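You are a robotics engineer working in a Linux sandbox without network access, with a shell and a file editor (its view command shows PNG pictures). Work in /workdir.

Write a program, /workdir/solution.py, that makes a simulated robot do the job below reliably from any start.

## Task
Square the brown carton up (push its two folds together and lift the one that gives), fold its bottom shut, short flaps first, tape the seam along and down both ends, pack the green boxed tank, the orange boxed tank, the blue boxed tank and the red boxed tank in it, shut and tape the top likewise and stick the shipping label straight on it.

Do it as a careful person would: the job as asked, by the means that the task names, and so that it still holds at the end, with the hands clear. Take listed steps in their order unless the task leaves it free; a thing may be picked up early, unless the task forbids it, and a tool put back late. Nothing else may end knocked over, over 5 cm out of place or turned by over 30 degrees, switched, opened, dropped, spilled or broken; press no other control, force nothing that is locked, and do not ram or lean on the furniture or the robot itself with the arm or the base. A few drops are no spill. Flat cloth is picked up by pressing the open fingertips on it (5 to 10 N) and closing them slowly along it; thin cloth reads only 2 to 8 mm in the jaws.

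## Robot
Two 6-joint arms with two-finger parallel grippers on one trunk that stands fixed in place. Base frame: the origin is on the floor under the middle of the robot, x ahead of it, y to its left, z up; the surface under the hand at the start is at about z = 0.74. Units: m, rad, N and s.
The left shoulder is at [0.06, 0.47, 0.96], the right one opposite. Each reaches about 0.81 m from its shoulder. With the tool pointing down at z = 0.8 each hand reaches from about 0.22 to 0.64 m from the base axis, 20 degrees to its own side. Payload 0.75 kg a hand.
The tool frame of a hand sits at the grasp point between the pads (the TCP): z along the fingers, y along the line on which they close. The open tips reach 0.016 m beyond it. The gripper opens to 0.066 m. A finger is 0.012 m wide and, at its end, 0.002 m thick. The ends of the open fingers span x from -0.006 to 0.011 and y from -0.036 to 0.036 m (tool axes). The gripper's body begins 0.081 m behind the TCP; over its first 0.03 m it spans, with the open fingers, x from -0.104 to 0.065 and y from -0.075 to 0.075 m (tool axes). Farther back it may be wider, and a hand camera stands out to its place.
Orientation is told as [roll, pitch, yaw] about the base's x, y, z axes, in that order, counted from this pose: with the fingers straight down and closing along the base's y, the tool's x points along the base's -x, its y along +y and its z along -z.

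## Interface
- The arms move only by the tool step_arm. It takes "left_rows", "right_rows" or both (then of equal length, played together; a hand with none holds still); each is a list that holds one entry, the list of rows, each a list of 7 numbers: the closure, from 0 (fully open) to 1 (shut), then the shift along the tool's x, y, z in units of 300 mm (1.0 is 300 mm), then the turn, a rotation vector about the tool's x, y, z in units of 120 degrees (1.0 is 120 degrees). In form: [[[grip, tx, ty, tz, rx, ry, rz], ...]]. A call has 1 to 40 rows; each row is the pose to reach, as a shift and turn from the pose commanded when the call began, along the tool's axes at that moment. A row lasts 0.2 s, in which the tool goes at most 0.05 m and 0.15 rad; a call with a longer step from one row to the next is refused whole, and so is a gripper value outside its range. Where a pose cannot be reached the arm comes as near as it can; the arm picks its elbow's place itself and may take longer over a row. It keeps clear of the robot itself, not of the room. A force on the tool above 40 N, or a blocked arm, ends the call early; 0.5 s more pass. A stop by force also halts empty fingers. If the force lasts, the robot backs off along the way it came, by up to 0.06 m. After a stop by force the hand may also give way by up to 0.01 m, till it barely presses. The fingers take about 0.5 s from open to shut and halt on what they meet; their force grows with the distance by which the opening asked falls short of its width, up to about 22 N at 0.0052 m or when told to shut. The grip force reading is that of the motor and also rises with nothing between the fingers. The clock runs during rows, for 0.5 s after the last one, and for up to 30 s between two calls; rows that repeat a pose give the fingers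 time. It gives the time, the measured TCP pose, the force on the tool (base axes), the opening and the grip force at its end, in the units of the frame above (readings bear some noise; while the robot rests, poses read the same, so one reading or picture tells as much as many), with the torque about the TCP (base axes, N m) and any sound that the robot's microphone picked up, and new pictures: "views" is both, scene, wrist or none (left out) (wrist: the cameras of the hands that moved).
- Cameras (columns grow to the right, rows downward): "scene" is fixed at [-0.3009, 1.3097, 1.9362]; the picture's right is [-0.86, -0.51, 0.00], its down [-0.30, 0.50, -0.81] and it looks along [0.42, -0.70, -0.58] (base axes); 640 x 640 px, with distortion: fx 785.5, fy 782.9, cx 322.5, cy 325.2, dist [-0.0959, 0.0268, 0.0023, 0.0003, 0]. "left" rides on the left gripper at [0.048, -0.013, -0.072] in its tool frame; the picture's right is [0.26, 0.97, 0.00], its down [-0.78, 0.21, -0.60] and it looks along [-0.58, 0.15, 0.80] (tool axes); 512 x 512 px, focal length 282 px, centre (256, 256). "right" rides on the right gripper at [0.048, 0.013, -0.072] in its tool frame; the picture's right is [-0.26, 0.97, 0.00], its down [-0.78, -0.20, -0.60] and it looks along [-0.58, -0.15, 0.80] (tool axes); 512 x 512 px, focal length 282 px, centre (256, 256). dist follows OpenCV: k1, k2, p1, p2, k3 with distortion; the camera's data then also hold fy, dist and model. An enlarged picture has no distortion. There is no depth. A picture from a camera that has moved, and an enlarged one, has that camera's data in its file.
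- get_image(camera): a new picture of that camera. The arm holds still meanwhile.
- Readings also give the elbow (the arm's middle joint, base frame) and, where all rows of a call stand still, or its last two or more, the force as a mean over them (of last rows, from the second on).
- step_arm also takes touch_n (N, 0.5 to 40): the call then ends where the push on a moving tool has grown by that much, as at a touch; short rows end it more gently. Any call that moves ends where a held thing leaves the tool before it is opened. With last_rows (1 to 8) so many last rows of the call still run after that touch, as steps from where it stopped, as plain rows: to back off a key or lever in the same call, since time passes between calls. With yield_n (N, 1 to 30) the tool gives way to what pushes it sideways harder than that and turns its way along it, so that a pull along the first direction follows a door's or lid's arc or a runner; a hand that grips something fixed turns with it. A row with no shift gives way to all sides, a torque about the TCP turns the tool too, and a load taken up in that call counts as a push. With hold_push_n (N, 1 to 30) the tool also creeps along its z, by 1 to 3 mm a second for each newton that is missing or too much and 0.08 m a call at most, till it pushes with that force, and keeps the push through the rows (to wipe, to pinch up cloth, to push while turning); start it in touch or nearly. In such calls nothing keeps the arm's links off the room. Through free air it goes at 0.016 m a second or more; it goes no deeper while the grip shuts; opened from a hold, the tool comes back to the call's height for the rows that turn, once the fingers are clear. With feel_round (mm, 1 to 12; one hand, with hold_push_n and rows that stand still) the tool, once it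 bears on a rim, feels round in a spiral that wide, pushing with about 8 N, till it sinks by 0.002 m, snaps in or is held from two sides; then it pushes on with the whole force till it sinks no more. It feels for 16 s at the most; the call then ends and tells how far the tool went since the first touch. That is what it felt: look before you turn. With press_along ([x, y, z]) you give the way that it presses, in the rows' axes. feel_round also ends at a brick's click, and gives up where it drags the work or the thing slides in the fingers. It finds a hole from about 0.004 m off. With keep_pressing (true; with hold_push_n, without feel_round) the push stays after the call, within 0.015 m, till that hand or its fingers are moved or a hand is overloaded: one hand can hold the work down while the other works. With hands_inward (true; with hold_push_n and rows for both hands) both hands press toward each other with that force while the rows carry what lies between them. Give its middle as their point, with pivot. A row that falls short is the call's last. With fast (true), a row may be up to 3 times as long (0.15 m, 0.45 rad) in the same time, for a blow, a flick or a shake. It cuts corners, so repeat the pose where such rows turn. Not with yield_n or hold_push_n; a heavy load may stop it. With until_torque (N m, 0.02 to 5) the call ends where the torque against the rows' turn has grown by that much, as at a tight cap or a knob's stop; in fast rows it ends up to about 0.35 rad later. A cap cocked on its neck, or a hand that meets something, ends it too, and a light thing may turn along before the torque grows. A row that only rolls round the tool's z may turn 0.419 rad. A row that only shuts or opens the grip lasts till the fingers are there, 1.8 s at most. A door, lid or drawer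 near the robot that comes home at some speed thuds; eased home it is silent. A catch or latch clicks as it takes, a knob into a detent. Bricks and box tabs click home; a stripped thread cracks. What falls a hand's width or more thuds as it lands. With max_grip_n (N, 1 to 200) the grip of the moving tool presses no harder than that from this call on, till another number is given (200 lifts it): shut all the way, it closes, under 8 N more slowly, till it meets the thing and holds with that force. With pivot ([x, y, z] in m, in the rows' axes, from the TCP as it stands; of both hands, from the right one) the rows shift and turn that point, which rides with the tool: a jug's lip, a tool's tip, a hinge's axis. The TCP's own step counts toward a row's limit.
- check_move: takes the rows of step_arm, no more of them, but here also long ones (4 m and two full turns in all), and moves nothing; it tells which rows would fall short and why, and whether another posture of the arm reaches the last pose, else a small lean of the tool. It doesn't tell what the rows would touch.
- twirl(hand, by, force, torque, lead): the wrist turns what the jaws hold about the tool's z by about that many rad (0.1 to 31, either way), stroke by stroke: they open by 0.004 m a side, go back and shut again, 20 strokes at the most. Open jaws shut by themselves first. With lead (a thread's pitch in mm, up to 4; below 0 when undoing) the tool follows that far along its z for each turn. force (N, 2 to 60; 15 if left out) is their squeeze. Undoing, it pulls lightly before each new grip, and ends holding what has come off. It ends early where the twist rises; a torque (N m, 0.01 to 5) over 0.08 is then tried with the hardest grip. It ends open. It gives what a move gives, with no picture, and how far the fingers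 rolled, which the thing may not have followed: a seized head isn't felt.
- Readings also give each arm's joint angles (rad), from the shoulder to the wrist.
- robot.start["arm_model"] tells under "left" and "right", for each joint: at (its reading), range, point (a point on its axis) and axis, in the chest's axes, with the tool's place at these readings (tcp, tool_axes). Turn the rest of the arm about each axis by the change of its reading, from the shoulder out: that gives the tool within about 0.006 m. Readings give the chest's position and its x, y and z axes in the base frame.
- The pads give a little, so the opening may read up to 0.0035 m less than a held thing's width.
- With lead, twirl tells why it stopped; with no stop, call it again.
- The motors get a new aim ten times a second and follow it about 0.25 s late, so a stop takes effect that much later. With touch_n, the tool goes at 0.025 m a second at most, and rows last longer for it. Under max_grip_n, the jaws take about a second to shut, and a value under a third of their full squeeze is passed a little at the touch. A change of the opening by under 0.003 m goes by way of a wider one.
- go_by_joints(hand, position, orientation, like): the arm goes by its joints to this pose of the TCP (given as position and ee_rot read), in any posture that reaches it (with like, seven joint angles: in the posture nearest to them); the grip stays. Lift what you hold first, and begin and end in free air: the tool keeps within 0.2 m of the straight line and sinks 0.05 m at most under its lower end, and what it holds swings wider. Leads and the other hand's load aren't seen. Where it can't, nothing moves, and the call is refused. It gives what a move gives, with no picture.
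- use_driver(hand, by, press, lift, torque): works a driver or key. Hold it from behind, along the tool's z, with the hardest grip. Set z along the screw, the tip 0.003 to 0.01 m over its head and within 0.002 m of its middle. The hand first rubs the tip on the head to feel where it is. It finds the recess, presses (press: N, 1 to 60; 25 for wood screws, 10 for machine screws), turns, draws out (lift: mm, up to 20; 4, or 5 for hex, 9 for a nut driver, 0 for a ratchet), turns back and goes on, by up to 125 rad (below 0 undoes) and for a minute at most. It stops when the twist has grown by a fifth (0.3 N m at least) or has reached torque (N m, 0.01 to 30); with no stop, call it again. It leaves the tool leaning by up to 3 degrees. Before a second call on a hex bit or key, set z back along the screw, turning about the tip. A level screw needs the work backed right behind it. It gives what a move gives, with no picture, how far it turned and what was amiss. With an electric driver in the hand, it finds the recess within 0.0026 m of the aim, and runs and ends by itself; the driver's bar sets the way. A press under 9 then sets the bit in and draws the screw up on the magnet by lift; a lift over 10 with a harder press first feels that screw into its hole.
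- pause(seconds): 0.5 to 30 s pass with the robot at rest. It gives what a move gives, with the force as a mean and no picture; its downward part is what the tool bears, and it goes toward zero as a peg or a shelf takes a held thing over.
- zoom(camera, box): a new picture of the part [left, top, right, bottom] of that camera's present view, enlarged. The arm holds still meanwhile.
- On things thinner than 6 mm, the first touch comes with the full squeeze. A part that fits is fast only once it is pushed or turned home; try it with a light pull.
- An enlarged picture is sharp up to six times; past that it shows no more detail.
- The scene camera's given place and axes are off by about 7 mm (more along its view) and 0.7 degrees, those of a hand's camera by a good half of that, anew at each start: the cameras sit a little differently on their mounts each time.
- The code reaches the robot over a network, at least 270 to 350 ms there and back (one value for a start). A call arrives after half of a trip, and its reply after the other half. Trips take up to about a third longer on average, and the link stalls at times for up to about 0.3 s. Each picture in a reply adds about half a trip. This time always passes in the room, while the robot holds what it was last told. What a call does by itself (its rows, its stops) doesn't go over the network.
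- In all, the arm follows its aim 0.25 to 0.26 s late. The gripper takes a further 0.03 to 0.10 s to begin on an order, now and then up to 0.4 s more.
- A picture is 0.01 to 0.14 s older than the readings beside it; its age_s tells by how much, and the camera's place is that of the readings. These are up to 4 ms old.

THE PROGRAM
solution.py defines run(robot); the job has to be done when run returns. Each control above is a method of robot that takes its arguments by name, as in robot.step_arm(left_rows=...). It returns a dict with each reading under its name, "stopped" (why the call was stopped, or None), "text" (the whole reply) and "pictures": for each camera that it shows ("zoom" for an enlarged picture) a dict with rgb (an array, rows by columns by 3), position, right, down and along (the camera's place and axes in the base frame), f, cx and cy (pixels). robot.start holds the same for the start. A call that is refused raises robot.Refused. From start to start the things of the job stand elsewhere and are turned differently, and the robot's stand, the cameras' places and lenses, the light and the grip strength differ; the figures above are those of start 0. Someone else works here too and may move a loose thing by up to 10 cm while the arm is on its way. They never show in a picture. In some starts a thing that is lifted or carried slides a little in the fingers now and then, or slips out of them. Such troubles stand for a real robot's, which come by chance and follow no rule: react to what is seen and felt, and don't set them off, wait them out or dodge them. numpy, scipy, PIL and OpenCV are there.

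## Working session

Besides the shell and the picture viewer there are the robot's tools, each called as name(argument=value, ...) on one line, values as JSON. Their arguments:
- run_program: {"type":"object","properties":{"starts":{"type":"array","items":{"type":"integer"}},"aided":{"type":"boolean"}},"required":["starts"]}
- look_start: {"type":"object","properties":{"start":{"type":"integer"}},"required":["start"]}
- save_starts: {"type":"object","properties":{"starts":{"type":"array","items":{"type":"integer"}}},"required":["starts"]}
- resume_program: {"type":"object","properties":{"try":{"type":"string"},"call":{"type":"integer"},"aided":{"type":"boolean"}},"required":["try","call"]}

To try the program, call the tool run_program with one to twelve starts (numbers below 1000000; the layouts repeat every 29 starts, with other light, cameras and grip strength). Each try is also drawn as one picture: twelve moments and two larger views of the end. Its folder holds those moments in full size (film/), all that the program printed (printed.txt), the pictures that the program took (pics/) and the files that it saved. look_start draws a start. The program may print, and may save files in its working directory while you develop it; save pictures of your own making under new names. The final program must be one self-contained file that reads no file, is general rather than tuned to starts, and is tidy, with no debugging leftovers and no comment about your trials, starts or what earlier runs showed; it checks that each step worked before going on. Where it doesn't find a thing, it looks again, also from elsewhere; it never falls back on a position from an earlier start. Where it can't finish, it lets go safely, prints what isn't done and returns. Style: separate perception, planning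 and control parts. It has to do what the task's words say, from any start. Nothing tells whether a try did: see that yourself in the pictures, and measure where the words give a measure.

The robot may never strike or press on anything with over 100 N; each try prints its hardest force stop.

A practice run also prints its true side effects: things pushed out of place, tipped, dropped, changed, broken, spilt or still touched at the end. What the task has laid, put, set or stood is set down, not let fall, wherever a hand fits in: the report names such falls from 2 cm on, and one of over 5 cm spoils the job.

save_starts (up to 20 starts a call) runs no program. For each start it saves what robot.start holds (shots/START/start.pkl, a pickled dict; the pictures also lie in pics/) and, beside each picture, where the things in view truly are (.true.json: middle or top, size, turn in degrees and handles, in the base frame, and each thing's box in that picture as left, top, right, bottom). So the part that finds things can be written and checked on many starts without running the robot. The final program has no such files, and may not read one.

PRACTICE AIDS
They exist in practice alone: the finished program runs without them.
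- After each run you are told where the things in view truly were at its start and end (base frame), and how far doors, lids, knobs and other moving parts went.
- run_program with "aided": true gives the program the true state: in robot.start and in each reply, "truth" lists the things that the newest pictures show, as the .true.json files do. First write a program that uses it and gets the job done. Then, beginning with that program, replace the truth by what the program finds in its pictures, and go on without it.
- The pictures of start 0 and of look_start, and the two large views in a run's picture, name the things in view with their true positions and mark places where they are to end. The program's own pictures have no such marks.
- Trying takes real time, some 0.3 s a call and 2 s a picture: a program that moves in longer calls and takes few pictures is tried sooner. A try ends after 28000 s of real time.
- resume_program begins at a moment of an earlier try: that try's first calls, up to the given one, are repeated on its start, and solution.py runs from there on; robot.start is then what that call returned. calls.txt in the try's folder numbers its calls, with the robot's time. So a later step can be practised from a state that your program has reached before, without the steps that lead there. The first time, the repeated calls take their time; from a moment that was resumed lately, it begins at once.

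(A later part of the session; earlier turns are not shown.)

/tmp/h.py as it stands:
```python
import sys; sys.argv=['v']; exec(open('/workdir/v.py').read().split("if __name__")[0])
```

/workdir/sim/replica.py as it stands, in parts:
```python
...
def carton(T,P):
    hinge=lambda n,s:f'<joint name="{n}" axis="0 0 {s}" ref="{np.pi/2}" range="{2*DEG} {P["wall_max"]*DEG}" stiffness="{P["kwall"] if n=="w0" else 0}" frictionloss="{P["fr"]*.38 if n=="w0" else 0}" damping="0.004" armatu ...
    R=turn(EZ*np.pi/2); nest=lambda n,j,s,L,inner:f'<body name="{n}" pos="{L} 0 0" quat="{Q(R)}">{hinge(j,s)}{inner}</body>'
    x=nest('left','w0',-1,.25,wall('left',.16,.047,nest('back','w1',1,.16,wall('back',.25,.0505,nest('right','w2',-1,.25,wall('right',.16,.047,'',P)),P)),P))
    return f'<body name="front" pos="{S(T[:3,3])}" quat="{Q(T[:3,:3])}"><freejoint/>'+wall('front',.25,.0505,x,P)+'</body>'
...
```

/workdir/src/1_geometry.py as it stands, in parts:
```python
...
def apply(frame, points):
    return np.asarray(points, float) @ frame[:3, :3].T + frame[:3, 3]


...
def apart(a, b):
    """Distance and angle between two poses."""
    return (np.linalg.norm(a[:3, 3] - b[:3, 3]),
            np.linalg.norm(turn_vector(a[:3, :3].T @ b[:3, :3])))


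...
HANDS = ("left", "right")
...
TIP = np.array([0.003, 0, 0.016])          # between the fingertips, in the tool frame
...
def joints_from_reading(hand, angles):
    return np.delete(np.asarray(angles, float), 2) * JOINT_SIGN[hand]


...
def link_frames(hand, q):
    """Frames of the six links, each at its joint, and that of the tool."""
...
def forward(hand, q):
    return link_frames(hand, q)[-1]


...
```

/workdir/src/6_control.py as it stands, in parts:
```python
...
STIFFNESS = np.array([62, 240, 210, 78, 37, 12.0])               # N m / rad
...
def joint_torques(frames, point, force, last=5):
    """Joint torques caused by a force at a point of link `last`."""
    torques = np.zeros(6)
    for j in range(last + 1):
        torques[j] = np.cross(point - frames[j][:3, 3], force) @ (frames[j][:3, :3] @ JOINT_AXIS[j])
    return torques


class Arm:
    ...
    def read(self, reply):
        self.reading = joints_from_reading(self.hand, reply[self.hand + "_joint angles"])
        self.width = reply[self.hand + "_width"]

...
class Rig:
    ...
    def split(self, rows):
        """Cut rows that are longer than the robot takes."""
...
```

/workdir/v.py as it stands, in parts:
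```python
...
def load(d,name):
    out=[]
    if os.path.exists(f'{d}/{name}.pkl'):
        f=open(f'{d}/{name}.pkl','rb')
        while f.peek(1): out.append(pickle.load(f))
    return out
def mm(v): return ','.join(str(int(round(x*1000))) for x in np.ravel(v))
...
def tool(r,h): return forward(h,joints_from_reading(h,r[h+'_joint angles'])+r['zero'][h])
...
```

View /workdir/runs/060_start3/film.png

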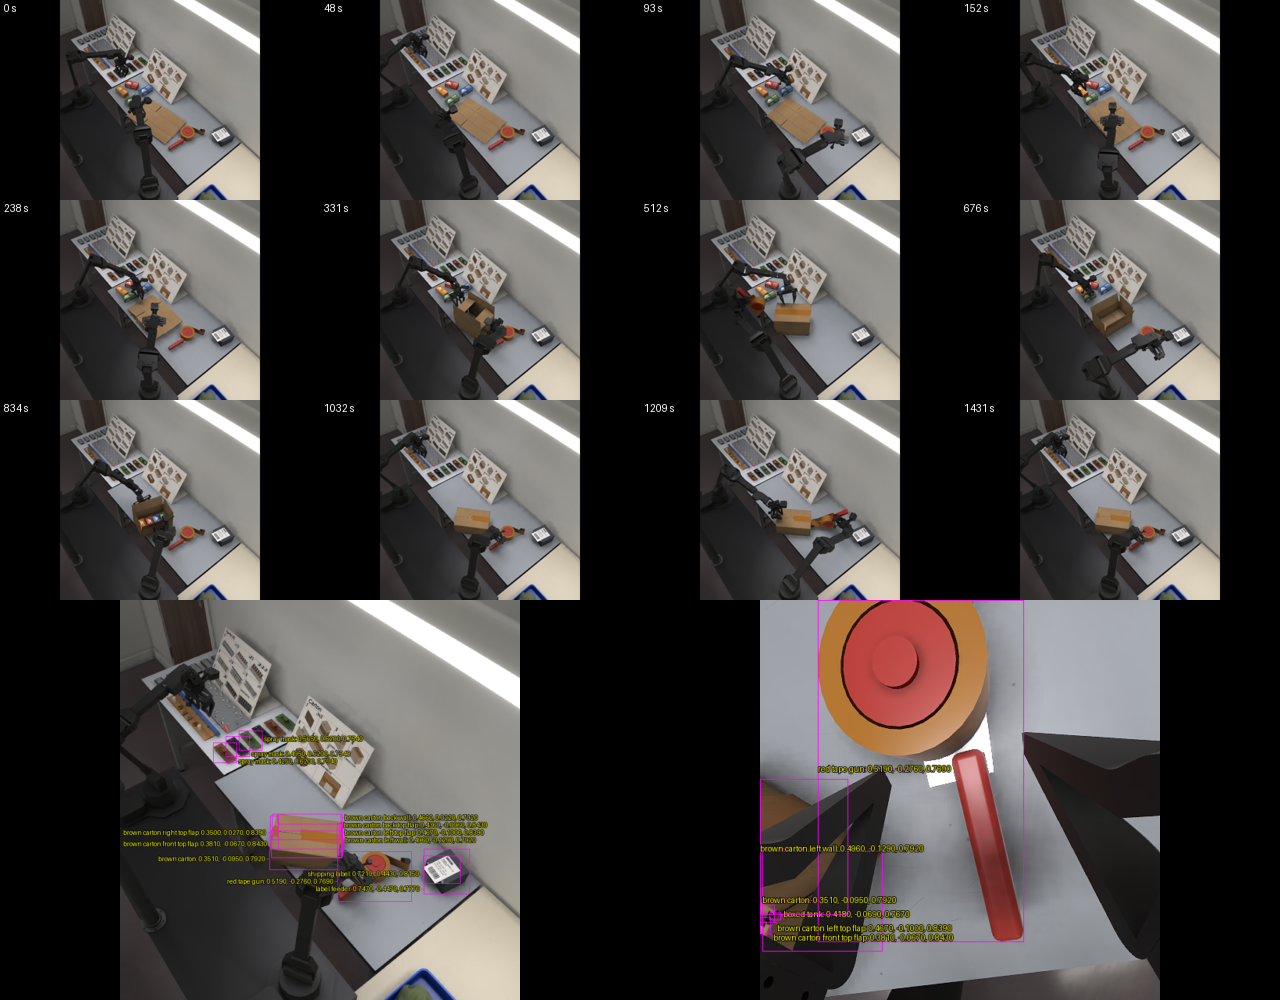

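```bash
cd /workdir && ./v.py calls 060:3 '520-670' c | cut -c1-110 | tail -60; cat runs/060_start3/printed.txt | cut -c1-200
```

```text
570 406 C408,-44,792 az137 th87.6 t0  rip
572 406 C408,-44,792 az137 th87.6 t0  rip
573 406 C408,-44,792 az137 th87.6 t0  rip
574 407 C407,-48,792 az138 th87.6 t0  
575 408 C429,-62,792 az132 th87.6 t0  rip
576 409 C430,-62,792 az132 th87.6 t0  
581 411 C430,-63,792 az132 th87.6 t0  snap
583 411 C430,-63,792 az132 th87.6 t0  
584 413 C430,-63,792 az132 th87.6 t0  
586 414 C432,-64,792 az132 th87.6 t0  rip
596 414 C432,-64,792 az132 th87.6 t0  
597 415 C432,-64,792 az132 th87.6 t0  
598 416 C432,-64,792 az132 th87.6 t0  snap
599 417 C432,-64,792 az132 th87.6 t0  
600 361 C432,-64,792 az132 th87.6 t0  
601 362 C432,-64,792 az132 th87.6 t0  
602 363 C432,-64,792 az132 th87.6 t0  
603 365 C432,-64,792 az132 th87.6 t0  
604 366 C432,-64,792 az132 th87.6 t0  
605 367 C432,-64,792 az132 th87.6 t0  
606 369 C432,-64,792 az132 th87.6 t0  
607 87 C432,-64,792 az132 th87.6 t0  
609 88 C432,-64,792 az132 th87.6 t0  
612 68 C432,-64,792 az132 th87.6 t0  
616 249 C432,-64,792 az132 th87.6 t0  
621 245 C406,-40,792 az137 th87.6 t0  
623 68 C406,-40,792 az137 th87.6 t0  
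626 336 C406,-40,792 az137 th87.6 t0  
627 68 C406,-40,792 az137 th87.6 t0  
629 341 C406,-40,792 az137 th87.6 t0  
631 348 C406,-40,792 az137 th87.6 t0  
634 349 C406,-40,792 az137 th87.6 t0  
635 350 C406,-40,792 az137 th87.6 t0  
636 356 C406,-40,792 az137 th87.6 t0  
637 375 C406,-40,792 az137 th87.6 t0  
638 378 C406,-40,792 az137 th87.6 t0  
640 400 C406,-40,792 az137 th87.6 t0  
641 401 C406,-40,792 az137 th87.6 t0  
642 402 C406,-40,792 az137 th87.6 t0  
643 403 C408,-44,792 az137 th87.6 t0  
644 404 C408,-44,792 az137 th87.6 t0  rip
645 404 C408,-44,792 az137 th87.6 t0  snap, rip
648 404 C408,-44,792 az137 th87.6 t0  snap, rip
649 404 C408,-44,792 az137 th87.6 t0  rip
650 404 C408,-44,792 az137 th87.6 t0  
651 405 C408,-44,792 az137 th87.6 t0  
652 406 C408,-44,792 az137 th87.6 t0  rip
654 406 C408,-44,792 az137 th87.6 t0  rip
655 406 C408,-44,792 az137 th87.6 t0  rip
656 406 C408,-44,792 az137 th87.6 t0  rip
657 407 C407,-48,792 az138 th87.6 t0  
658 408 C408,-37,792 az133 th87.6 t0 stopped in row 10 (left hand): the force on the to rip
660 135 C408,-37,792 az133 th87.6 t0  
662 361 C408,-37,792 az133 th87.6 t0  
663 362 C408,-37,792 az133 th87.6 t0  snap
664 363 C408,-37,792 az133 th87.6 t0  
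665 365 C408,-37,792 az133 th87.6 t0  
666 366 C408,-37,792 az133 th87.6 t0  
667 367 C408,-37,792 az133 th87.6 t0  
668 369 C408,-37,792 az133 th87.6 t0  
Setback: stopped in row 10 (left hand): the force on the tool passed its limit at 41 N (the readings are from after the stop); the commanded pose is now the measured one.
Setback: stopped in row 9 (left hand): the force on the tool passed its limit at 41 N (the readings are from after the stop); the commanded pose is now the measured one.
Setback: stopped in row 10 (left hand): the force on the tool passed its limit at 41 N (the readings are from after the stop); the commanded pose is now the measured one.
```

```bash
cd /workdir && ./v.py calls 060:16 '174-302' cg | cut -c1-130; cat /tmp/t9.py
```

```text
# 16
174 327 C406,-54,871 az137 th87.6 t0 G-16,30,239 w65.9  
176 68 C406,-54,871 az137 th87.6 t0 G-358,-75,89 w65.9  
179 336 C406,-54,871 az137 th87.6 t0 G-358,-75,89 w55.0  
180 68 C406,-54,871 az137 th87.6 t0 G-303,-197,-37 w55.0  
182 341 C406,-54,871 az137 th87.6 t0 G-38,-252,-32 w55.0  
184 348 C406,-54,871 az137 th87.6 t0 G-39,-253,-86 w55.0  
187 349 C406,-54,871 az137 th87.6 t0 G-36,-252,-84 w55.0  
188 350 C406,-54,871 az137 th87.6 t0 G-36,-253,-84 w21.6  
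189 356 C414,-38,871 az143 th87.6 t0 G-63,-209,-108 w21.6 T-100,-200,-101 d0  
190 375 C414,-38,871 az143 th87.6 t0 G-1,-170,63 w21.6 T-32,-171,73 d-0  
191 378 C414,-38,871 az143 th87.6 t0 G0,-171,65 w21.6 T-32,-172,74 d-0  
193 400 C415,-38,871 az143 th87.6 t0 G0,-171,66 w21.6 T-32,-172,74 d-0  
194 401 C415,-38,871 az143 th87.6 t0 G-2,-165,-58 w21.6 T-32,-169,-51 d-0  
195 402 C416,-38,871 az143 th87.6 t0 G-2,-164,-59 w21.6 T-33,-170,-53 d0  
196 403 C414,-38,871 az143 th87.6 t0 G-4,-163,-61 w21.6 T-33,-168,-53 d-0  
201 404 C413,-38,871 az143 th87.6 t0 G-1,-121,5 w21.8 T-25,-129,8 d1  
202 405 C413,-38,871 az143 th87.6 t0 G-1,-110,7 w21.6 T-26,-113,14 d1  
206 406 C413,-38,871 az143 th87.6 t0 G-3,-24,6 w21.6 T-20,-26,11 d1  
207 407 C411,-41,871 az143 th87.6 t0 G-3,-22,6 w21.6 T-15,-22,11 d0  rip
208 408 C412,-40,871 az143 th87.6 t0 G-2,-22,6 w21.6 T-16,-22,11 d0  
209 409 C411,-41,871 az143 th87.6 t0 G-3,-21,6 w21.6 T-14,-23,11 d1  
213 411 C411,-41,871 az143 th87.6 t0 G0,5,5 w21.6 T-12,8,12 d-0  rip
214 411 C411,-41,871 az143 th87.6 t0 G0,38,6 w21.6 T-11,39,12 d0  rip
215 411 C411,-41,871 az143 th87.6 t0 G2,64,7 w21.6 T-6,67,11 d-0  rip
216 411 C411,-41,871 az143 th87.6 t0 G1,92,7 w21.6 T-4,93,12 d0  rip, rip
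217 411 C411,-41,871 az143 th87.6 t0 G-2,119,6 w21.6 T-3,120,10 d1  rip
218 413 C411,-41,871 az143 th87.6 t0 G-1,142,-13 w21.6 T1,143,-12 d1  
219 414 C414,-44,871 az144 th87.6 t0 G-8,132,-16 w21.8 T-2,142,-23 d-2  rip
221 414 C414,-44,871 az144 th87.6 t0 G-2,131,-40 w22.1 T1,143,-49 d-3  rip
222 414 C414,-44,871 az144 th87.6 t0 G-2,131,-53 w22.1 T1,143,-62 d-3  
223 415 C414,-44,871 az144 th87.6 t0 G0,164,-54 w22.1 T7,176,-49 d-3  
224 416 C414,-44,871 az144 th87.6 t0 G-1,240,-59 w21.8 T15,250,-59 d-2  snap
225 417 C414,-41,871 az144 th87.6 t0 G-1,240,-58 w21.8 T15,249,-59 d-2  
226 361 C414,-41,871 az144 th87.6 t0 G-1,241,-59 w21.8 T15,249,-59 d-2  
227 362 C414,-41,871 az144 th87.6 t0 G-62,-213,-103 w21.6 T-100,-198,-97 d-1  
228 363 C422,-30,871 az144 th87.6 t0 G-49,-362,-155 w21.6 T-124,-352,-157 d-1  
229 365 C422,-30,871 az144 th87.6 t0 G-38,-253,-84 w21.6 T-22,-245,-152 d-18  
230 366 C422,-30,871 az144 th87.6 t0 G-38,-252,-84 w44.7 T-23,-244,-150 d-19  
231 367 C422,-30,871 az144 th87.6 t0 G-37,-253,-27 w44.7 T-23,-244,-150 d-19  
232 369 C422,-30,871 az144 th87.6 t0 G-36,-252,-26 w65.7 T-23,-244,-150 d-18  
233 87 C422,-30,871 az144 th87.6 t0 G-36,-252,-25 w65.7 T-23,-244,-150 d-18  
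235 88 C422,-30,871 az144 th87.6 t0 G-214,-198,52 w65.7 T-312,-174,-134 d12  
238 68 C422,-30,871 az144 th87.6 t0 G-360,-76,91 w65.7  
242 249 C422,-30,871 az144 th87.6 t0 G-216,-79,-116 w65.7  
247 245 C409,-54,871 az136 th87.6 t0 G-246,-55,-115 w65.7  
249 68 C409,-54,871 az136 th87.6 t0 G-358,-76,90 w65.7  
252 336 C409,-54,871 az136 th87.6 t0 G-355,-77,91 w54.6  
253 68 C409,-54,871 az136 th87.6 t0 G-302,-199,-38 w54.6  
255 341 C409,-54,871 az136 th87.6 t0 G-39,-251,-32 w54.6  
257 348 C351,-112,871 az137 th87.6 t0 G-39,-252,-85 w54.6  
259 349 C351,-112,871 az137 th87.6 t0 G-38,-252,-84 w54.6  
260 350 C351,-112,871 az137 th87.6 t0 G-39,-251,-84 w21.6  
261 356 C419,-39,871 az143 th87.6 t0 G-62,-209,-106 w21.6 T-99,-196,-103 d0  
262 375 C419,-39,871 az143 th87.6 t0 G1,-170,67 w21.6 T-29,-168,73 d-0  
263 378 C419,-39,871 az143 th87.6 t0 G2,-170,69 w21.6 T-27,-169,75 d-0  
265 400 C419,-39,871 az143 th87.6 t0 G2,-170,70 w21.6 T-28,-169,75 d-0  
266 401 C419,-39,871 az143 th87.6 t0 G-5,-168,-57 w21.6 T-34,-168,-52 d0  
267 402 C419,-39,871 az143 th87.6 t0 G-5,-167,-57 w21.6 T-34,-168,-52 d0  
268 403 C418,-42,871 az143 th87.6 t0 G-6,-167,-57 w21.6 T-33,-166,-52 d-0  
273 404 C418,-43,871 az143 th87.6 t0 G-4,-135,6 w22.1 T-27,-137,2 d3  
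274 405 C418,-43,871 az143 th87.6 t0 G-4,-108,11 w21.6 T-23,-106,15 d1  
279 406 C418,-43,871 az143 th87.6 t0 G-2,-27,7 w21.6 T-15,-22,11 d-0  
280 407 C418,-43,871 az143 th87.6 t0 G-2,-24,8 w21.6 T-17,-19,11 d0  rip
281 408 C418,-42,871 az143 th87.6 t0 G-2,-23,8 w21.6 T-17,-19,11 d0  
282 409 C418,-43,871 az143 th87.6 t0 G-2,-23,8 w21.6 T-16,-20,11 d0  
284 411 C418,-43,871 az143 th87.6 t0 G-2,4,8 w21.6 T-12,9,12 d-0  rip
285 411 C418,-43,871 az143 th87.6 t0 G-2,37,9 w21.6 T-10,40,12 d0  rip
286 411 C418,-43,871 az143 th87.6 t0 G0,67,9 w21.6 T-4,72,11 d-0  rip
287 411 C418,-43,871 az143 th87.6 t0 G-2,95,10 w21.6 T-3,100,11 d-0  rip
288 411 C418,-43,871 az143 th87.6 t0 G-4,129,8 w21.6 T-1,133,9 d0  rip
289 413 C419,-44,871 az143 th87.6 t0 G-4,145,-15 w21.6 T3,151,-17 d-0  
290 414 C422,-46,871 az143 th87.6 t0 G-8,129,-16 w21.8 T-2,143,-24 d-2  rip
292 414 C422,-46,871 az143 th87.6 t0 G-3,130,-35 w21.8 T2,141,-43 d-2  rip
293 414 C422,-46,871 az143 th87.6 t0 G-2,130,-53 w21.8 T3,143,-62 d-2  
294 415 C422,-46,871 az143 th87.6 t0 G-2,161,-54 w21.8 T5,177,-51 d-2  
295 416 C422,-46,871 az143 th87.6 t0 G-2,239,-56 w21.8 T16,257,-60 d-3  snap
296 417 C422,-44,871 az143 th87.6 t0 G-2,240,-57 w21.8 T20,252,-59 d-2  
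297 361 C422,-44,871 az144 th87.6 t0 G-2,240,-57 w21.8 T18,254,-59 d-2  
298 362 C422,-44,871 az144 th87.6 t0 G-62,-211,-108 w21.8 T-103,-188,-103 d-1  
299 363 C426,-37,871 az144 th87.6 t0 G-22,-381,-84 w21.8 T-91,-361,-142 d-0 stopped in row 22 (right hand): the force on the t 
301 135 C425,-37,871 az144 th87.6 t0 G-23,-373,-10 w21.6 T-88,-352,-73 d-0  
302 361 C425,-37,871 az144 th87.6 t0 G-23,-374,-10 w21.6 T-88,-352,-72 d-0  
import sys as _s; ARG=_s.argv[1:]
exec(open('/tmp/h.py').read())
import glob
ims=[]
for d in sorted(glob.glob(f'runs/{ARG[0]}_*')):
    M={m['n']:m for m in load(d,'meta')}
    for s in load(d,'seen'):
        if not s['who'].startswith('seam_is'): continue
        P={M[n]['h']:pic(M[n]) for n in s['ns']}; top=shifted(s['frame'],OUTSIDE[2]*EZ)
        u=np.arange(-.2,.2,.001)[:,None]; x=np.arange(-.065,.065,.001)[None]
        pts=apply(top,np.stack(np.broadcast_arrays(x,np.clip(u,-.128,.128),np.minimum(0,.128-abs(u))),-1))
        a,b=[sample(P[h].rgb,P[h].project(pts)) for h in HANDS]
        im=np.clip(np.where((u>-.02)[...,None],a,b)*np.where(abs(u)>.128,1.6,1.1)[...,None],0,255).astype(np.uint8)[...,::-1].copy()
        im[::6,65]=255; im[:,0]=0; cv2.putText(im,d[14:]+'bt'[int(top[2,3]<.9)],(2,12),0,.45,(255,255,255)); ims.append(im)
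while len(ims)%min(10,len(ims)): ims.append(0*ims[0])
cv2.imwrite('/tmp/m.png',np.vstack([np.hstack(ims[i:i+10]) for i in range(0,len(ims),10)]))
```

```bash
cd /workdir && cat src/2_things.py; ./v.py calls 060:18 '37-130' cw | cut -c1-120 | head -70
```

```text
# ======================================================================
# The things of the job, as lists of (paint, corners of a convex part)
# ======================================================================

TABLE = 0.74
LONG, SHORT, FLAP, BOARD = 0.25, 0.16, 0.08, 0.003    # the carton's inner sides, its flaps, its thickness
LONG_HINGE, SHORT_HINGE = 0.0505, 0.047               # from the middle of the walls
OUTSIDE = np.array([SHORT / 2, LONG / 2, LONG_HINGE]) + BOARD    # half the size of the shut carton
TANK = np.array([0.115, 0.052, 0.042])
TANK_PAINTS = ("green", "orange", "blue", "red")
LABEL = np.array([0.114, 0.076])
LABEL_HEIGHT = 0.075                                  # on its feeder
GUN_HEIGHT = 0.029                                    # of its middle, as it lies
ROLL, ROLL_RADIUS = np.array([0.031, 0.009, 0]), 0.0535
ROLLER, ROLLER_RADIUS = np.array([0.141, -0.05, 0]), 0.012
GUN_NECK = np.array([-0.04, -0.0185, -0.013])         # where the fingertips hold the handle
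EXTENTS = {"gun": [((-0.04, -0.065, -0.03), (0.155, 0.063, 0.028)), ((-0.155, -0.03, -0.03), (-0.03, -0.007, 0.015))],
           "label": [((-0.057, -0.06, -0.075), (0.086, 0.06, 0.002))], **dict.fromkeys(TANK_PAINTS, [(-TANK / 2, TANK / 2)])}
GUN_SPHERES = np.array([[0.031, 0.009, 0, 0.06], [0.137, -0.043, 0, 0.032], [0.095, -0.025, 0, 0.035],
                        [-0.09, -0.018, 0, 0.02], [-0.135, -0.018, 0, 0.02]])
TANK_SPHERES = np.array([[x, 0, 0, 0.037] for x in (-0.038, 0, 0.038)])
LABEL_SPHERES = np.array([[-0.025, 0, 0, 0.045], [0.025, 0, -0.015, 0.05]])
LOADS = {  # covering spheres, mass, centre of mass and working point of what a hand may hold
    None: (np.zeros((0, 4)), 0, 0 * EZ, 0 * EZ), "label": (LABEL_SPHERES, 0, 0 * EZ, 0 * EZ),
    "gun": (GUN_SPHERES, 0.33, np.array([0.02, -0.01, 0]), ROLLER), **dict.fromkeys(TANK_PAINTS, (TANK_SPHERES, 0.05, 0 * EZ, 0 * EZ))}


def box(low, high):
    return np.array([[x, y, z] for x in (low[0], high[0]) for y in (low[1], high[1]) for z in (low[2], high[2])], float)


def drum(centre, radius, heights):
    return np.array([centre + radius * heading(angle) + z * EZ for angle in np.arange(32) * np.pi / 16 for z in heights])


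def carton_parts(form):
    """The carton about its middle: y along the seam, z up its tube.

    form: the skew of the short walls, then the angles of the upper and of the lower flaps, each in the
    order +x, +y, -x, -y; a flap is open at 0 and shut at a right angle.
    """
    across, parts = heading(form[0]), []
    sides = [(across * SHORT / 2, EY, LONG, LONG_HINGE), (EY * LONG / 2, -across, SHORT, SHORT_HINGE)]
    sides += [(-middle, -along, length, hinge) for middle, along, length, hinge in sides]
    for k, (middle, along, length, hinge) in enumerate(sides):
        wall = pose(middle, axes(EZ, y=along))
        parts.append(apply(wall, box((0, -length / 2, -hinge), (BOARD, length / 2, hinge))))
        for end, angle in ((1, form[1 + k]), (-1, form[5 + k])):
            flap = box((0, BOARD - length / 2, 0), (BOARD, length / 2 - BOARD, end * FLAP))
            parts.append(apply(wall @ pose(end * hinge * EZ, turn(-end * angle * EY)), flap))
    return [("card", corners) for corners in parts]


def lying_parts(form):
    """The carton on a long wall, opened by the angle form[0]: x along its tube, y to the lower fold, z up."""
    middle = SHORT / 2 * np.array([0, -np.cos(form[0]), np.sin(form[0])]) + BOARD * EZ
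    frame = pose(middle, axes(EX, x=EZ))
    return [(paint, apply(frame, corners)) for paint, corners in carton_parts(np.r_[90 * DEG - form[0], np.zeros(8)])]


def tank_parts(paint):
    """The model of a boxed tank's upper face, about the middle of the box; a form makes it wider."""
    def parts(form):
        size = TANK + sum(form) * EY
        return [(paint, box(size * (-0.5, -0.5, 0.5), size / 2))]
    return parts


def gun_parts(form):
    """The tape gun: x from the handle to the roller, z along the roller."""
    handle = np.vstack([box((-0.1535, -0.0295 + cut, -0.011 - cut), (-0.031, -0.0075 - cut, 0.011 + cut)) for cut in (0, 0.004)])
    return [("plastic", handle), ("tape", drum(ROLL, ROLL_RADIUS, (-0.024, 0.024))), ("plastic", drum(ROLL, 0.0365, (0.025,)))]


def held_gun_parts(form):
    """The gun about its neck, with the tape that runs down to the roller."""
    band = np.vstack([drum(ROLLER, ROLLER_RADIUS, (-0.024, 0.024)), drum(ROLL - ROLL_RADIUS * EY, 0, (-0.024, 0.024))[:2]])
    return [(paint, corners - GUN_NECK) for paint, corners in gun_parts(form)[:2] + [("tape", band)]]


def label_parts(form):
    """The label about its middle: x away from its free end, z out of its face."""
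    return [("white", box((*-LABEL / 2, 0), (*LABEL / 2, 0)))]


def feeder_parts(form):
    """The label with the rim of its feeder."""
    rims = [((-0.025, side * 0.042, 0), (0.08, side * 0.055, 0)) for side in (-1, 1)] + [((0.062, -0.05, 0), (0.08, 0.05, 0))]
    return label_parts(form) + [("feeder", box(*rim)) for rim in rims]


def finger_parts(opening, length):
    """So much of both fingers' ends, in the tool frame."""
    tip = box((-0.0016, -0.0006, 0.0169), (0.0083, 0.0004, 0.0169))
    root = tip + length * box((-0.338, 0.088, -1), (0.208, 0.413, -1))
    return [("dark", (np.vstack([tip, root]) + EY * opening / 2) * (1, side, 1)) for side in (-1, 1)]


def flat_parts(form):
    """The upper face of the flat carton."""
    parts = [corners for _, corners in lying_parts([2 * DEG])]
    return [("lit card", corners[4:]) for corners in parts[:3] + parts[9:]]
# 18
38 487 C413,-104,742 az109 th2.0 t90  
40 495 C413,-104,742 az109 th2.0 t90  
43 496 C413,-104,742 az109 th2.0 t90  
44 497 C413,-104,742 az109 th2.0 t90  
45 498 C413,-104,742 az109 th2.0 t90  
46 502 C413,-104,742 az109 th2.0 t90  
47 507  
48 509 C413,-104,742 az109 th2.0 t90  
49 511 C413,-104,742 az109 th2.0 t90  
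50 512  
51 487  
53 495  
56 496  
57 497  
58 498  
59 502 stopped in row 4 (left hand): the held thing left  
61 135 C413,-104,742 az109 th2.0 t90  
62 142 C413,-104,742 az109 th2.0 t90  
64 487 C413,-104,742 az109 th2.0 t90  
66 495 C413,-104,742 az109 th2.0 t90  
69 496 C413,-104,742 az109 th2.0 t90  
70 497 C413,-104,742 az109 th2.0 t90  
71 498 C413,-104,742 az109 th2.0 t90  
72 502 C413,-104,742 az109 th2.0 t90  
73 507 C413,-104,742 az109 th2.0 t90  
74 509 C413,-104,742 az109 th2.0 t90  
75 511 C413,-104,742 az109 th2.0 t90  
76 512 C413,-104,742 az109 th2.0 t90  
77 487 C440,-179,746 az109 th2.0 t90  
79 495 C413,-104,742 az109 th2.0 t90  
82 496 C413,-104,742 az109 th2.0 t90  
83 497 C413,-104,742 az109 th2.0 t90  
84 498 C413,-104,742 az109 th2.0 t90  
85 502 C413,-104,742 az109 th2.0 t90  
86 507 C413,-104,742 az109 th2.0 t90  
87 509 C413,-104,742 az109 th2.0 t90  
88 511 C413,-104,742 az109 th2.0 t90  
89 512 C413,-104,742 az109 th2.0 t90  
91 162 C440,-179,746 az109 th2.0 t90  
92 163 C440,-179,746 az109 th2.0 t90  
93 164 C440,-179,746 az109 th2.0 t90  
94 165 C446,-131,746 az93 th2.0 t90  
95 166 C446,-129,746 az92 th2.0 t90  
97 68 C446,-129,746 az92 th2.0 t90  
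101 178 C446,-129,746 az92 th2.0 t90  
102 179 C446,-128,746 az92 th2.0 t90  
103 180 C446,-128,746 az92 th2.0 t90  
104 181 C446,-128,746 az92 th2.0 t90  
105 183 C446,-128,746 az92 th2.0 t90  
106 184 C447,-121,746 az92 th2.0 t90  
107 185 C448,-119,747 az92 th2.0 t89  
108 186 C448,-119,756 az92 th2.0 t89  
111 188 C464,-122,746 az91 th2.0 t90 stopped in row 9 (right hand): the arm was blocked 
112 190 C464,-122,746 az91 th2.0 t90  
113 192 C464,-122,746 az91 th2.0 t90  
114 209 C464,-122,746 az91 th2.0 t90  
118 68 C464,-122,746 az91 th2.0 t90  
122 162 C464,-122,746 az91 th2.0 t90  
123 163 C464,-122,746 az91 th2.0 t90  
124 164 C464,-122,746 az91 th2.0 t90  
125 165 C451,-118,746 az91 th2.0 t90  
126 166 C448,-118,746 az90 th2.0 t90  
128 68 C448,-118,746 az90 th2.0 t90  
```

```bash
cd /workdir && cat > /tmp/a1.py <<'E'
exec(open('/tmp/h.py').read())
R=load('runs/060_start18','rec')
for r in R:
    if 42<=r['n']<=90 and 'left_width' in r and r['who'].split(':')[-1] in('497','498','502','511','135'):
        T=[t for t in r.get('truth') or [] if t['name']=='boxed tank']
        print(r['n'],r['who'],'w%.1f'%(r['left_width']*1000),r['left_grasp_force'],mm(apply(tool(r,'left'),TIP)),[mm(t['centre'])+'/%.0f'%t['yaw'] for t in T],r['stopped'] or '',r.get('heard') or '')
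E
python3 /tmp/a1.py; ./v.py seen 060:18 'tank'; ./v.py calls 060:18 '130-245' ctf | grep -E ' (186|188|192|190) ' | cut -c1-170
```

```text
44 take_tank:497 w66.0 0.1 370,243,767 ['314,117,761/139', '350,261,761/-52', '487,116,761/8', '500,227,761/-97']  
45 take_tank:498 w52.8 32.9 371,242,767 ['314,117,761/139', '352,262,761/-51', '487,116,761/8', '500,227,761/-97']  
46 take_tank:502 w52.5 32.3 372,244,827 ['314,117,761/139', '353,262,821/-50', '487,116,761/8', '500,227,761/-97']  
49 set_tank_down:511 w66.0 0.1 361,304,764 ['314,117,761/139', '334,301,761/1', '487,116,761/8', '500,227,761/-97']  
57 take_tank:497 w66.0 0.1 502,261,766 ['334,301,761/1', '487,116,761/8', '500,227,761/-97']  
58 take_tank:498 w49.9 33.1 502,261,765 ['334,301,761/1', '487,116,761/8', '498,228,761/-96']  
59 take_tank:502 w0.0 25.3 505,259,825 ['334,301,761/1', '487,116,761/8', '501,236,761/-98'] stopped in row 4 (left hand): the held thing left the tool; the commanded pose is now the measured one 
60 let_go:135 w0.0 25.2 503,251,888 ['334,301,761/1', '487,116,761/8', '501,236,761/-98']  
61 let_go:135 w0.0 25.0 503,251,888 ['334,301,761/1', '487,116,761/8', '501,236,761/-98']  
70 take_tank:497 w65.5 0.1 519,123,768 ['334,301,761/1', '487,116,761/8', '501,236,761/-98']  
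71 take_tank:498 w49.9 33.3 518,123,767 ['334,301,761/1', '486,115,761/7', '501,236,761/-98']  
72 take_tank:502 w49.9 32.6 516,123,824 ['334,301,761/1', '485,115,817/7', '501,236,761/-98']  
75 set_tank_down:511 w65.8 0.1 412,222,765 ['334,301,761/1', '382,218,761/-1', '501,236,761/-98']  
83 take_tank:497 w65.8 0.1 335,104,766 ['314,117,761/139', '334,301,761/1', '382,218,761/-1', '501,236,761/-98']  
84 take_tank:498 w49.9 32.4 335,104,766 ['314,117,761/139', '334,301,761/1', '382,218,761/-1', '501,236,761/-98']  
85 take_tank:502 w49.9 32.9 336,101,826 ['316,115,821/139', '334,301,761/1', '382,218,761/-1', '501,236,761/-98']  
88 set_tank_down:511 w65.8 0.0 362,142,764 ['336,138,761/179', '334,301,761/1', '382,218,761/-1', '501,236,761/-98']  
18 33 tank_ 0.82/86 319,121,761 -40  | true d5,4,0 1
18 33 tank_ 0.87/118 354,263,761 -51  | true d4,2,0 1
18 33 tank_ 0.95/81 491,121,761 8  | true d4,5,0 0
18 33 tank_ 1.00/98 503,231,761 84  | true d3,4,0 1
18 39 tank_ 1.00/80 351,264,761 -51 0 | true d1,3,0 1
18 52 tank_ 1.00/91 500,233,761 84 0 | true d0,6,0 1
18 65 tank_ 1.00/92 490,121,760 8 0 | true d3,5,-1 0
18 78 tank_ 0.91/86 316,120,761 -40 0 | true d2,3,0 1
141 186 C450,-108,756 az90 th2.0 t89 L4,140,3 F1,8,-2 R1,-280,20 F2,-9,-4  
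144 188 C467,-110,748 az89 th2.1 t89 L25,138,5 F-1,0,-1 R14,-281,25 F-2,0,0 stopped in row 12 (right hand): the arm was blocke 
145 190 C467,-111,746 az89 th2.0 t90 L24,140,10 F6,-5,-3 R27,-284,17 F-5,-1,2  
146 192 C467,-111,746 az89 th2.0 t90 L11,115,14 F5,-5,-2 R20,-259,18 F-1,0,1  
174 186 C448,-84,746 az93 th2.0 t90 L-12,115,13 F-2,0,-2 R-5,-254,23 F-1,0,-2  
200 186 C450,-106,755 az89 th2.0 t89 L0,139,3 F4,8,0 R3,-281,21 F1,-10,-3  
203 188 C467,-107,756 az88 th5.0 t90 L19,137,3 F5,-3,2 R17,-283,25 F3,0,0 stopped in row 7 (right hand): the arm was blocked 
204 190 C466,-109,746 az88 th2.0 t90 L19,137,10 F6,-5,-3 R24,-283,20 F-5,-2,1  
205 192 C466,-112,746 az89 th2.0 t90 L2,114,12 F0,0,-3 R17,-258,20 F-2,-1,1  
233 186 C450,-104,755 az90 th2.0 t89 L2,141,3 F4,6,-2 R3,-280,20 F2,-9,-4  
236 188 C466,-105,746 az89 th2.0 t90 L22,140,3 F2,-1,0 R15,-280,23 F-2,-1,0 stopped in row 7 (right hand): the arm was blocked 
237 190 C467,-108,746 az89 th2.0 t90 L22,139,11 F5,-5,-4 R27,-280,18 F-5,-1,2  
238 192 C467,-108,746 az89 th2.0 t90 L5,117,13 F2,-2,-3 R20,-255,18 F-4,-1,1  
```

View /workdir/runs/060_start18/film.png

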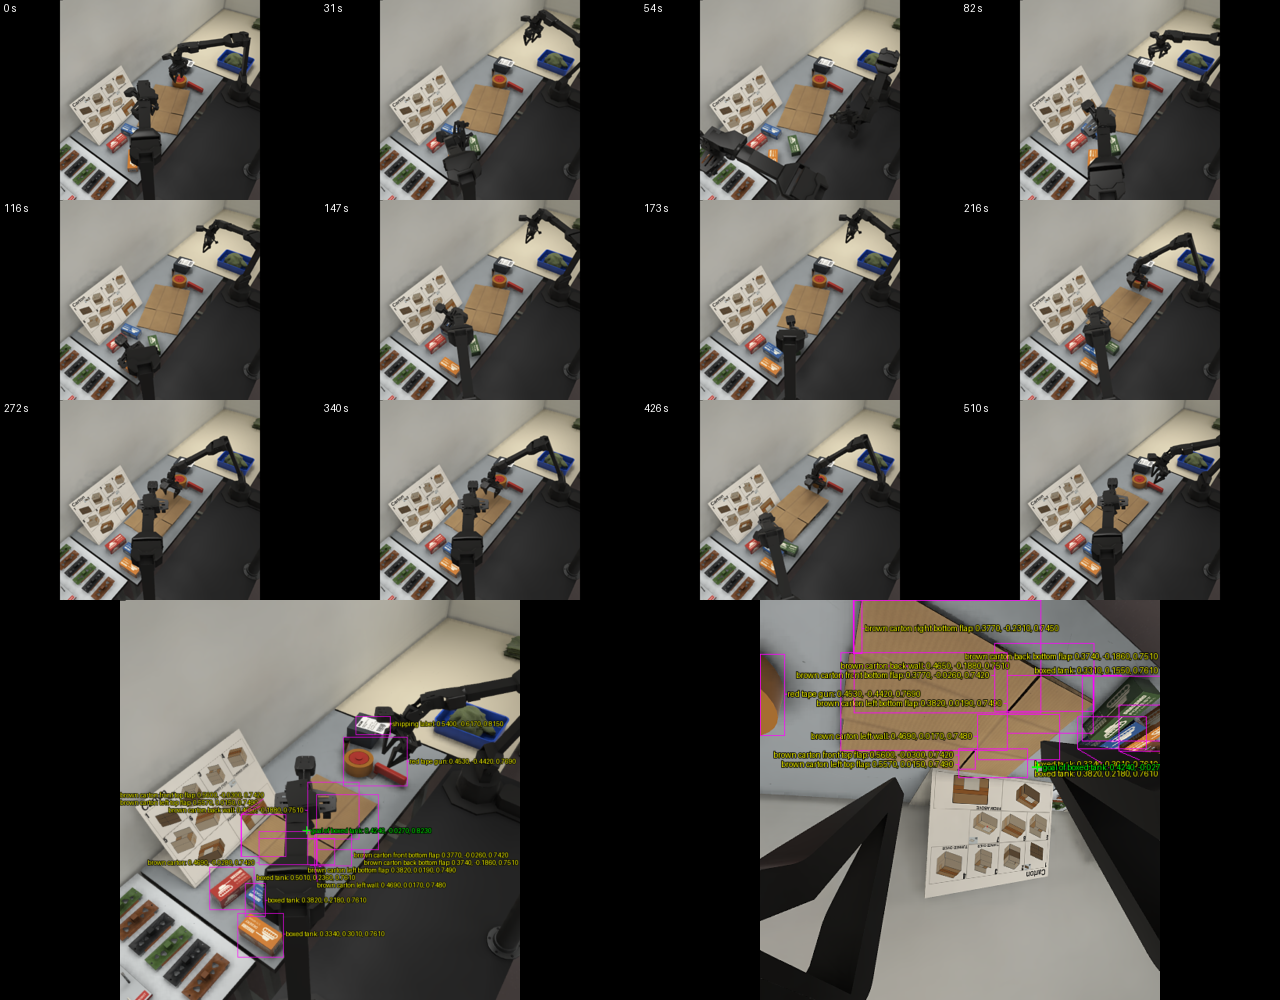

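```bash
cd /workdir && cat > /tmp/a2.py <<'E'
import sys as _s; ARG=_s.argv[1:]
exec(open('/tmp/h.py').read())
for d in sum([sorted(glob.glob(f'runs/{a}*')) for a in ARG],[]):
    R=load(d,'rec'); print('#',d)
    for r,nx in zip(R,R[1:]): r['truth']=nx.get('truth') if nx['call']=='zoom' else r.get('truth')
    for r in R:
        if r['who'].startswith('push_folds') and 'left_width' in r and ('push' in r.get('text','') or r.get('args',{}).get('hold_push_n') or r['who'].endswith('188')):
            c=carton(r.get('truth')); 
            print(r['n'],'th%.0f'%c[2] if c else '',*[h[0].upper()+mm(apply(tool(r,h),TIP))+' F'+mm(np.array(r[h+'_ft_force'])/1000) for h in HANDS],(r['stopped'] or '')[:60])
E
python3 /tmp/a2.py 060_start18 060_start4 060_start13 060_start0; python3 - <<'E'
import os; os.chdir('/workdir')
exec(open('/tmp/h.py').read())
R=load('runs/060_start18','rec')
for r in R:
    if r['n'] in(110,111): print(r.keys(), r.get('text'), r['stopped'])
E
grep -n -E '^ *(109|110|111)\b' runs/060_start18/calls.txt | cut -c1-600; cat runs/060_start18/felt.txt | head -20 | cut -c1-300
```

```text
# runs/060_start18
109 th2 L453,95,747 F-7,21,0 R467,-325,762 F-2,-16,-1 
110 th10 L459,94,747 F-8,25,1 R471,-325,765 F-4,-22,2 
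111 th2 L466,93,744 F0,0,0 R476,-326,766 F-1,-1,-1 stopped in row 9 (right hand): the arm was blocked (hand on 
142 th2 L461,106,747 F-7,20,0 R460,-314,763 F-2,-17,-1 
143 th2 L468,106,747 F-8,25,1 R465,-315,766 F-4,-22,3 
144 th2 L475,104,745 F-1,0,-1 R468,-315,765 F-2,0,0 stopped in row 12 (right hand): the arm was blocked (hand on
201 th2 L462,108,744 F-6,20,1 R457,-311,763 F-2,-17,0 
202 th2 L467,108,743 F-7,25,1 R463,-311,766 F-6,-22,1 
203 th5 L476,107,743 F4,-3,2 R468,-313,765 F3,0,0 stopped in row 7 (right hand): the arm was blocked (hand on 
234 th2 L459,112,745 F-7,21,1 R458,-307,762 F-3,-17,0 
235 th10 L466,111,746 F-7,24,1 R463,-307,765 F-6,-23,4 
236 th2 L474,110,743 F2,-1,0 R467,-309,763 F-2,-1,0 stopped in row 7 (right hand): the arm was blocked (hand on 
# runs/060_start4
73 th2 L452,139,744 F-7,19,-1 R454,-281,763 F-2,-17,-1 
74 th2 L457,138,743 F-7,25,0 R459,-280,767 F-6,-23,2 
75 th9 L465,138,742 F-8,30,3 R463,-281,764 F-6,-29,4 
76 th8 L457,139,741 F7,10,1 R457,-279,762 F6,-12,-2 
# runs/060_start13
83 th2 L404,161,744 F-6,20,0 R416,-259,762 F-3,-18,0 
84 th10 L408,161,744 F-6,24,1 R421,-258,764 F-5,-24,2 
85 th8 L412,161,742 F-8,30,1 R423,-260,761 F-6,-30,3 
86 th8 L408,162,741 F5,11,0 R419,-259,760 F6,-11,-2 
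# runs/060_start0
59 th2 L445,206,744 F-5,18,1 R449,-214,765 F-6,-19,1 
60 th2 L450,206,744 F-7,23,0 R454,-212,762 F-7,-24,2 
61 th8 L454,206,741 F-7,30,2 R461,-212,761 F-7,-29,3 
62 th8 L450,205,742 F5,12,2 R451,-213,759 F7,-11,-2 
dict_keys(['stopped', 'text', 'time', 'left_position', 'left_ee_rot', 'left_ft_force', 'left_wrist_torque', 'left_width', 'left_grasp_force', 'left_joint angles', 'left_elbow', 'right_position', 'right_ee_rot', 'right_ft_force', 'right_wrist_torque', 'right_width', 'right_grasp_force', 'right_joint angles', 'right_elbow', "left joints allow a turn about the tool's z of", "right joints allow a turn about the tool's z of", 'chest position', 'chest axes', 'truth', 'n', 'call', 'args', 'wall', 'who', 'zero', 'carton', 'grip']) time: 231.8
left_position: [0.4553, 0.0959, 0.7594]
left_ee_rot: [-0.033, 0.284, 1.592]
left_ft_force: [-8.5, 25.4, 0.9]
left_wrist_torque: [0.11, -0.19, -0.42]
left_width: 0.066
left_grasp_force: 0.1
left_joint angles: [0.688, 0.803, 0.0, 1.389, 0.284, 0.756, 2.094]
left_elbow: [0.259, 0.307, 1.1259]
right_position: [0.4618, -0.3296, 0.7785]
right_ee_rot: [0.005, -0.094, 1.682]
right_ft_force: [-4.1, -22.2, 2.0]
right_wrist_torque: [0.02, 0.05, 0.28]
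right_width: 0.066
right_grasp_force: 0.0
right_joint angles: [0.293, 0.546, 0.0, 1.791, 0.131, 0.796, -1.482]
right_elbow: [0.258, -0.41, 1.1851]
left joints allow a turn about the tool's z of: [5.061, -0.873]
right joints allow a turn about the tool's z of: [4.538, -1.571]
chest position: [-0.0002, 0.0001, 0.9598]
chest axes: [[1.0, 0.0, 0.0], [0.0, 1.0, 0.0], [0.0, 0.0, 1.0]] None
dict_keys(['stopped', 'text', 'time', 'left_position', 'left_ee_rot', 'left_ft_force', 'left_mean force', 'left_wrist_torque', 'left_width', 'left_grasp_force', 'left_joint angles', 'left_elbow', 'right_position', 'right_ee_rot', 'right_ft_force', 'right_mean force', 'right_wrist_torque', 'right_width', 'right_grasp_force', 'right_joint angles', 'right_elbow', "left joints allow a turn about the tool's z of", "right joints allow a turn about the tool's z of", 'chest position', 'chest axes', 'stops so far', 'stopped in row 9 (right hand)', 'truth', 'n', 'call', 'args', 'wall', 'who', 'zero', 'carton', 'grip']) time: 234.4
left_position: [0.4616, 0.0951, 0.757]
left_ee_rot: [-0.033, 0.267, 1.59]
left_ft_force: [-0.3, 0.4, -0.1]
left_mean force: [-9.58, 29.0, 1.82]
left_wrist_torque: [0.01, 0.0, -0.02]
left_width: 0.0658
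left_grasp_force: 0.2
left_joint angles: [0.686, 0.829, 0.0, 1.34, 0.257, 0.787, 2.115]
left_elbow: [0.262, 0.3039, 1.1191]
right_position: [0.4665, -0.3305, 0.7797]
right_ee_rot: [0.0, -0.08, 1.681]
right_ft_force: [-0.7, -0.9, -0.9]
right_mean force: [-4.86, -25.53, 3.48]
right_wrist_torque: [0.03, -0.05, 0.05]
right_width: 0.066
right_grasp_force: 0.1
right_joint angles: [0.295, 0.552, 0.0, 1.773, 0.108, 0.805, -1.463]
right_elbow: [0.259, -0.4099, 1.1841]
left joints allow a turn about the tool's z of: [5.061, -0.873]
right joints allow a turn about the tool's z of: [4.538, -1.571]
chest position: [-0.0002, 0.0001, 0.9598]
chest axes: [[1.0, 0.0, 0.0], [0.0, 1.0, 0.0], [0.0, 0.0, 1.0]]
stops so far: 1
stopped in row 9 (right hand): the arm was blocked (hand on something outside); the commanded pose is now the measured one stopped in row 9 (right hand): the arm was blocked (hand on something outside); the commanded pose is now the measured one
109:109 229.8 s step_arm
110:110 231.8 s step_arm
111:111 234.4 s step_arm
```

```bash
cd /workdir && cat > /tmp/a3.py <<'E'
exec(open('/tmp/h.py').read())
rows=[]
for d in sorted(glob.glob('runs/0[3-6]*')):
    try: R=load(d,'rec')
    except Exception as e: continue
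    for r,nx in zip(R,R[1:]): r['truth']=nx.get('truth') if nx.get('call')=='zoom' else r.get('truth')
    for r in R:
        a=r.get('args') or {}
        if 'left_width' in r and (a.get('hold_push_n',0)>=25) and 'zero' in r:
            c=carton(r.get('truth')); o=[]
            for h in HANDS:
                q=joints_from_reading(h,r[h+'_joint angles']); F=-np.array(r.get(h+'_mean force',r[h+'_ft_force'])); fr=link_frames(h,q); tq=joint_torques(fr,fr[-1][:3,3],F); dq=tq/STIFFNESS
                o+=[h[0]+mm(fr[-1][:3,3][:2]),'F%.0f'%np.linalg.norm(F),'t1=%.1f'%tq[0],'d%.0f'%(1000*apart(forward(h,q+dq),fr[-1])[0])]
            print(d[5:],r['n'],a['hold_push_n'],'th%.0f'%c[2] if c else '',*o,(r['stopped'] or '')[11:50])
E
python3 /tmp/a3.py | tail -70
```

```text
053_start0 64 26 th8 l452,220 F34 t1=-6.8 d53 r469,-201 F26 t1=8.8 d81 
053_start1 62 26 th6 l439,153 F30 t1=-4.5 d42 r456,-279 F17 t1=5.8 d47 row 7 (left hand): the force on the too
053_start2 59 26 th8 l433,170 F30 t1=-7.0 d58 r433,-262 F27 t1=8.2 d67 
053_start3 61 26 th9 l455,226 F26 t1=-6.8 d57 r506,-197 F23 t1=8.8 d84 
055_start0 65 26 th3 l451,223 F33 t1=-6.9 d54 r469,-197 F26 t1=8.6 d81 
055_start1 61 26 th5 l443,154 F34 t1=-6.3 d58 r457,-277 F23 t1=8.1 d66 row 14 (left hand): the force on the to
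055_start2 61 26 th8 l436,172 F29 t1=-7.0 d59 r434,-261 F27 t1=8.2 d67 
055_start4 61 26 th9 l471,118 F29 t1=-7.7 d73 r463,-307 F24 t1=8.7 d68 
055_start6 62 26 th8 l449,216 F27 t1=-8.0 d62 r446,-211 F27 t1=8.5 d75 
055_start8 62 26 th8 l471,138 F28 t1=-7.7 d71 r466,-279 F24 t1=8.4 d68 
056_start0 63 26 th8 l451,225 F30 t1=-6.9 d54 r472,-194 F26 t1=8.6 d81 
056_start1 62 26 th5 l443,153 F32 t1=-5.3 d48 r458,-279 F21 t1=7.1 d58 row 10 (left hand): the force on the to
056_start10 66 26 th5 l435,45 F23 t1=-4.1 d41 r428,-388 F15 t1=5.5 d37 row 7 (left hand): the force on the too
056_start10 91 28 th5 l464,-6 F31 t1=-5.5 d65 r450,-438 F18 t1=7.2 d51 row 7 (left hand): the force on the too
056_start11 56 26 th6 l445,166 F27 t1=-3.6 d29 r454,-259 F14 t1=5.1 d43 row 7 (left hand): the force on the too
056_start3 61 26 th2 l405,152 F11 t1=-1.0 d8 r426,-92 F5 t1=-0.1 d9 
056_start3 85 28 th2 l436,110 F28 t1=-5.2 d52 r477,-313 F18 t1=7.3 d58 row 8 (left hand): the force on the too
056_start3 108 30 th5 l459,73 F29 t1=-5.5 d61 r503,-350 F19 t1=8.3 d68 row 10 (left hand): the force on the to
056_start4 61 26 th5 l438,117 F31 t1=-5.7 d49 r441,-310 F18 t1=6.3 d47 row 8 (left hand): the force on the too
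056_start4 86 28 th5 l441,71 F29 t1=-4.6 d46 r456,-356 F18 t1=6.8 d50 row 8 (left hand): the force on the too
056_start5 62 26 th7 l442,222 F27 t1=-7.5 d58 r436,-212 F28 t1=8.0 d73 
056_start7 55 26 th7 l447,210 F28 t1=-7.0 d58 r459,-214 F26 t1=8.7 d79 
059_start0 61 26 th2 l452,228 F29 t1=-8.9 d72 r473,-193 F30 t1=9.8 d93 
059_start10 110 26 th9 l456,136 F31 t1=-8.8 d85 r463,-297 F28 t1=10.0 d78 
059_start12 59 26 th9 l463,208 F28 t1=-9.3 d81 r466,-221 F30 t1=9.7 d87 
059_start14 61 26 th8 l444,229 F29 t1=-8.8 d73 r463,-201 F29 t1=9.7 d88 
059_start15 93 26 th8 l447,158 F32 t1=-8.4 d77 r469,-263 F29 t1=10.1 d84 
059_start18 119 26 th9 l450,140 F30 t1=-8.7 d83 r457,-286 F28 t1=9.8 d81 
059_start3 61 26 th9 l431,227 F29 t1=-8.4 d70 r471,-196 F29 t1=10.2 d93 
059_start4 76 26 th9 l470,156 F29 t1=-9.1 d86 r469,-272 F28 t1=9.9 d81 
060_start0 61 26 th8 l458,210 F29 t1=-9.2 d79 r465,-209 F29 t1=9.4 d86 
060_start12 74 26 th9 l461,210 F29 t1=-9.4 d81 r465,-219 F30 t1=9.6 d87 
060_start13 85 26 th8 l410,165 F30 t1=-8.0 d71 r419,-262 F29 t1=9.0 d70 
060_start14 61 26 th8 l446,208 F29 t1=-8.7 d75 r459,-223 F29 t1=9.7 d84 
060_start16 90 26 th8 l412,222 F28 t1=-8.2 d63 r424,-206 F30 t1=8.9 d76 
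060_start17 61 26 th9 l423,210 F28 t1=-9.3 d74 r381,-217 F31 t1=7.3 d67 
060_start18 111 26 th2 l462,95 F31 t1=-8.1 d87 r466,-330 F26 t1=9.7 d76 row 9 (right hand): the arm was blocked
060_start18 144 26 th2 l472,106 F31 t1=-8.6 d91 r459,-320 F27 t1=9.7 d77 row 12 (right hand): the arm was blocke
060_start18 203 30 th5 l473,109 F31 t1=-9.1 d93 r459,-317 F28 t1=9.8 d78 row 7 (right hand): the arm was blocked
060_start18 236 30 th2 l470,112 F30 t1=-9.2 d93 r458,-314 F28 t1=9.7 d77 row 7 (right hand): the arm was blocked
060_start3 107 26 th6 l449,251 F28 t1=-9.1 d72 r457,-175 F30 t1=9.4 d91 
060_start4 75 26 th9 l467,142 F30 t1=-9.1 d86 r463,-286 F28 t1=9.9 d79 
```

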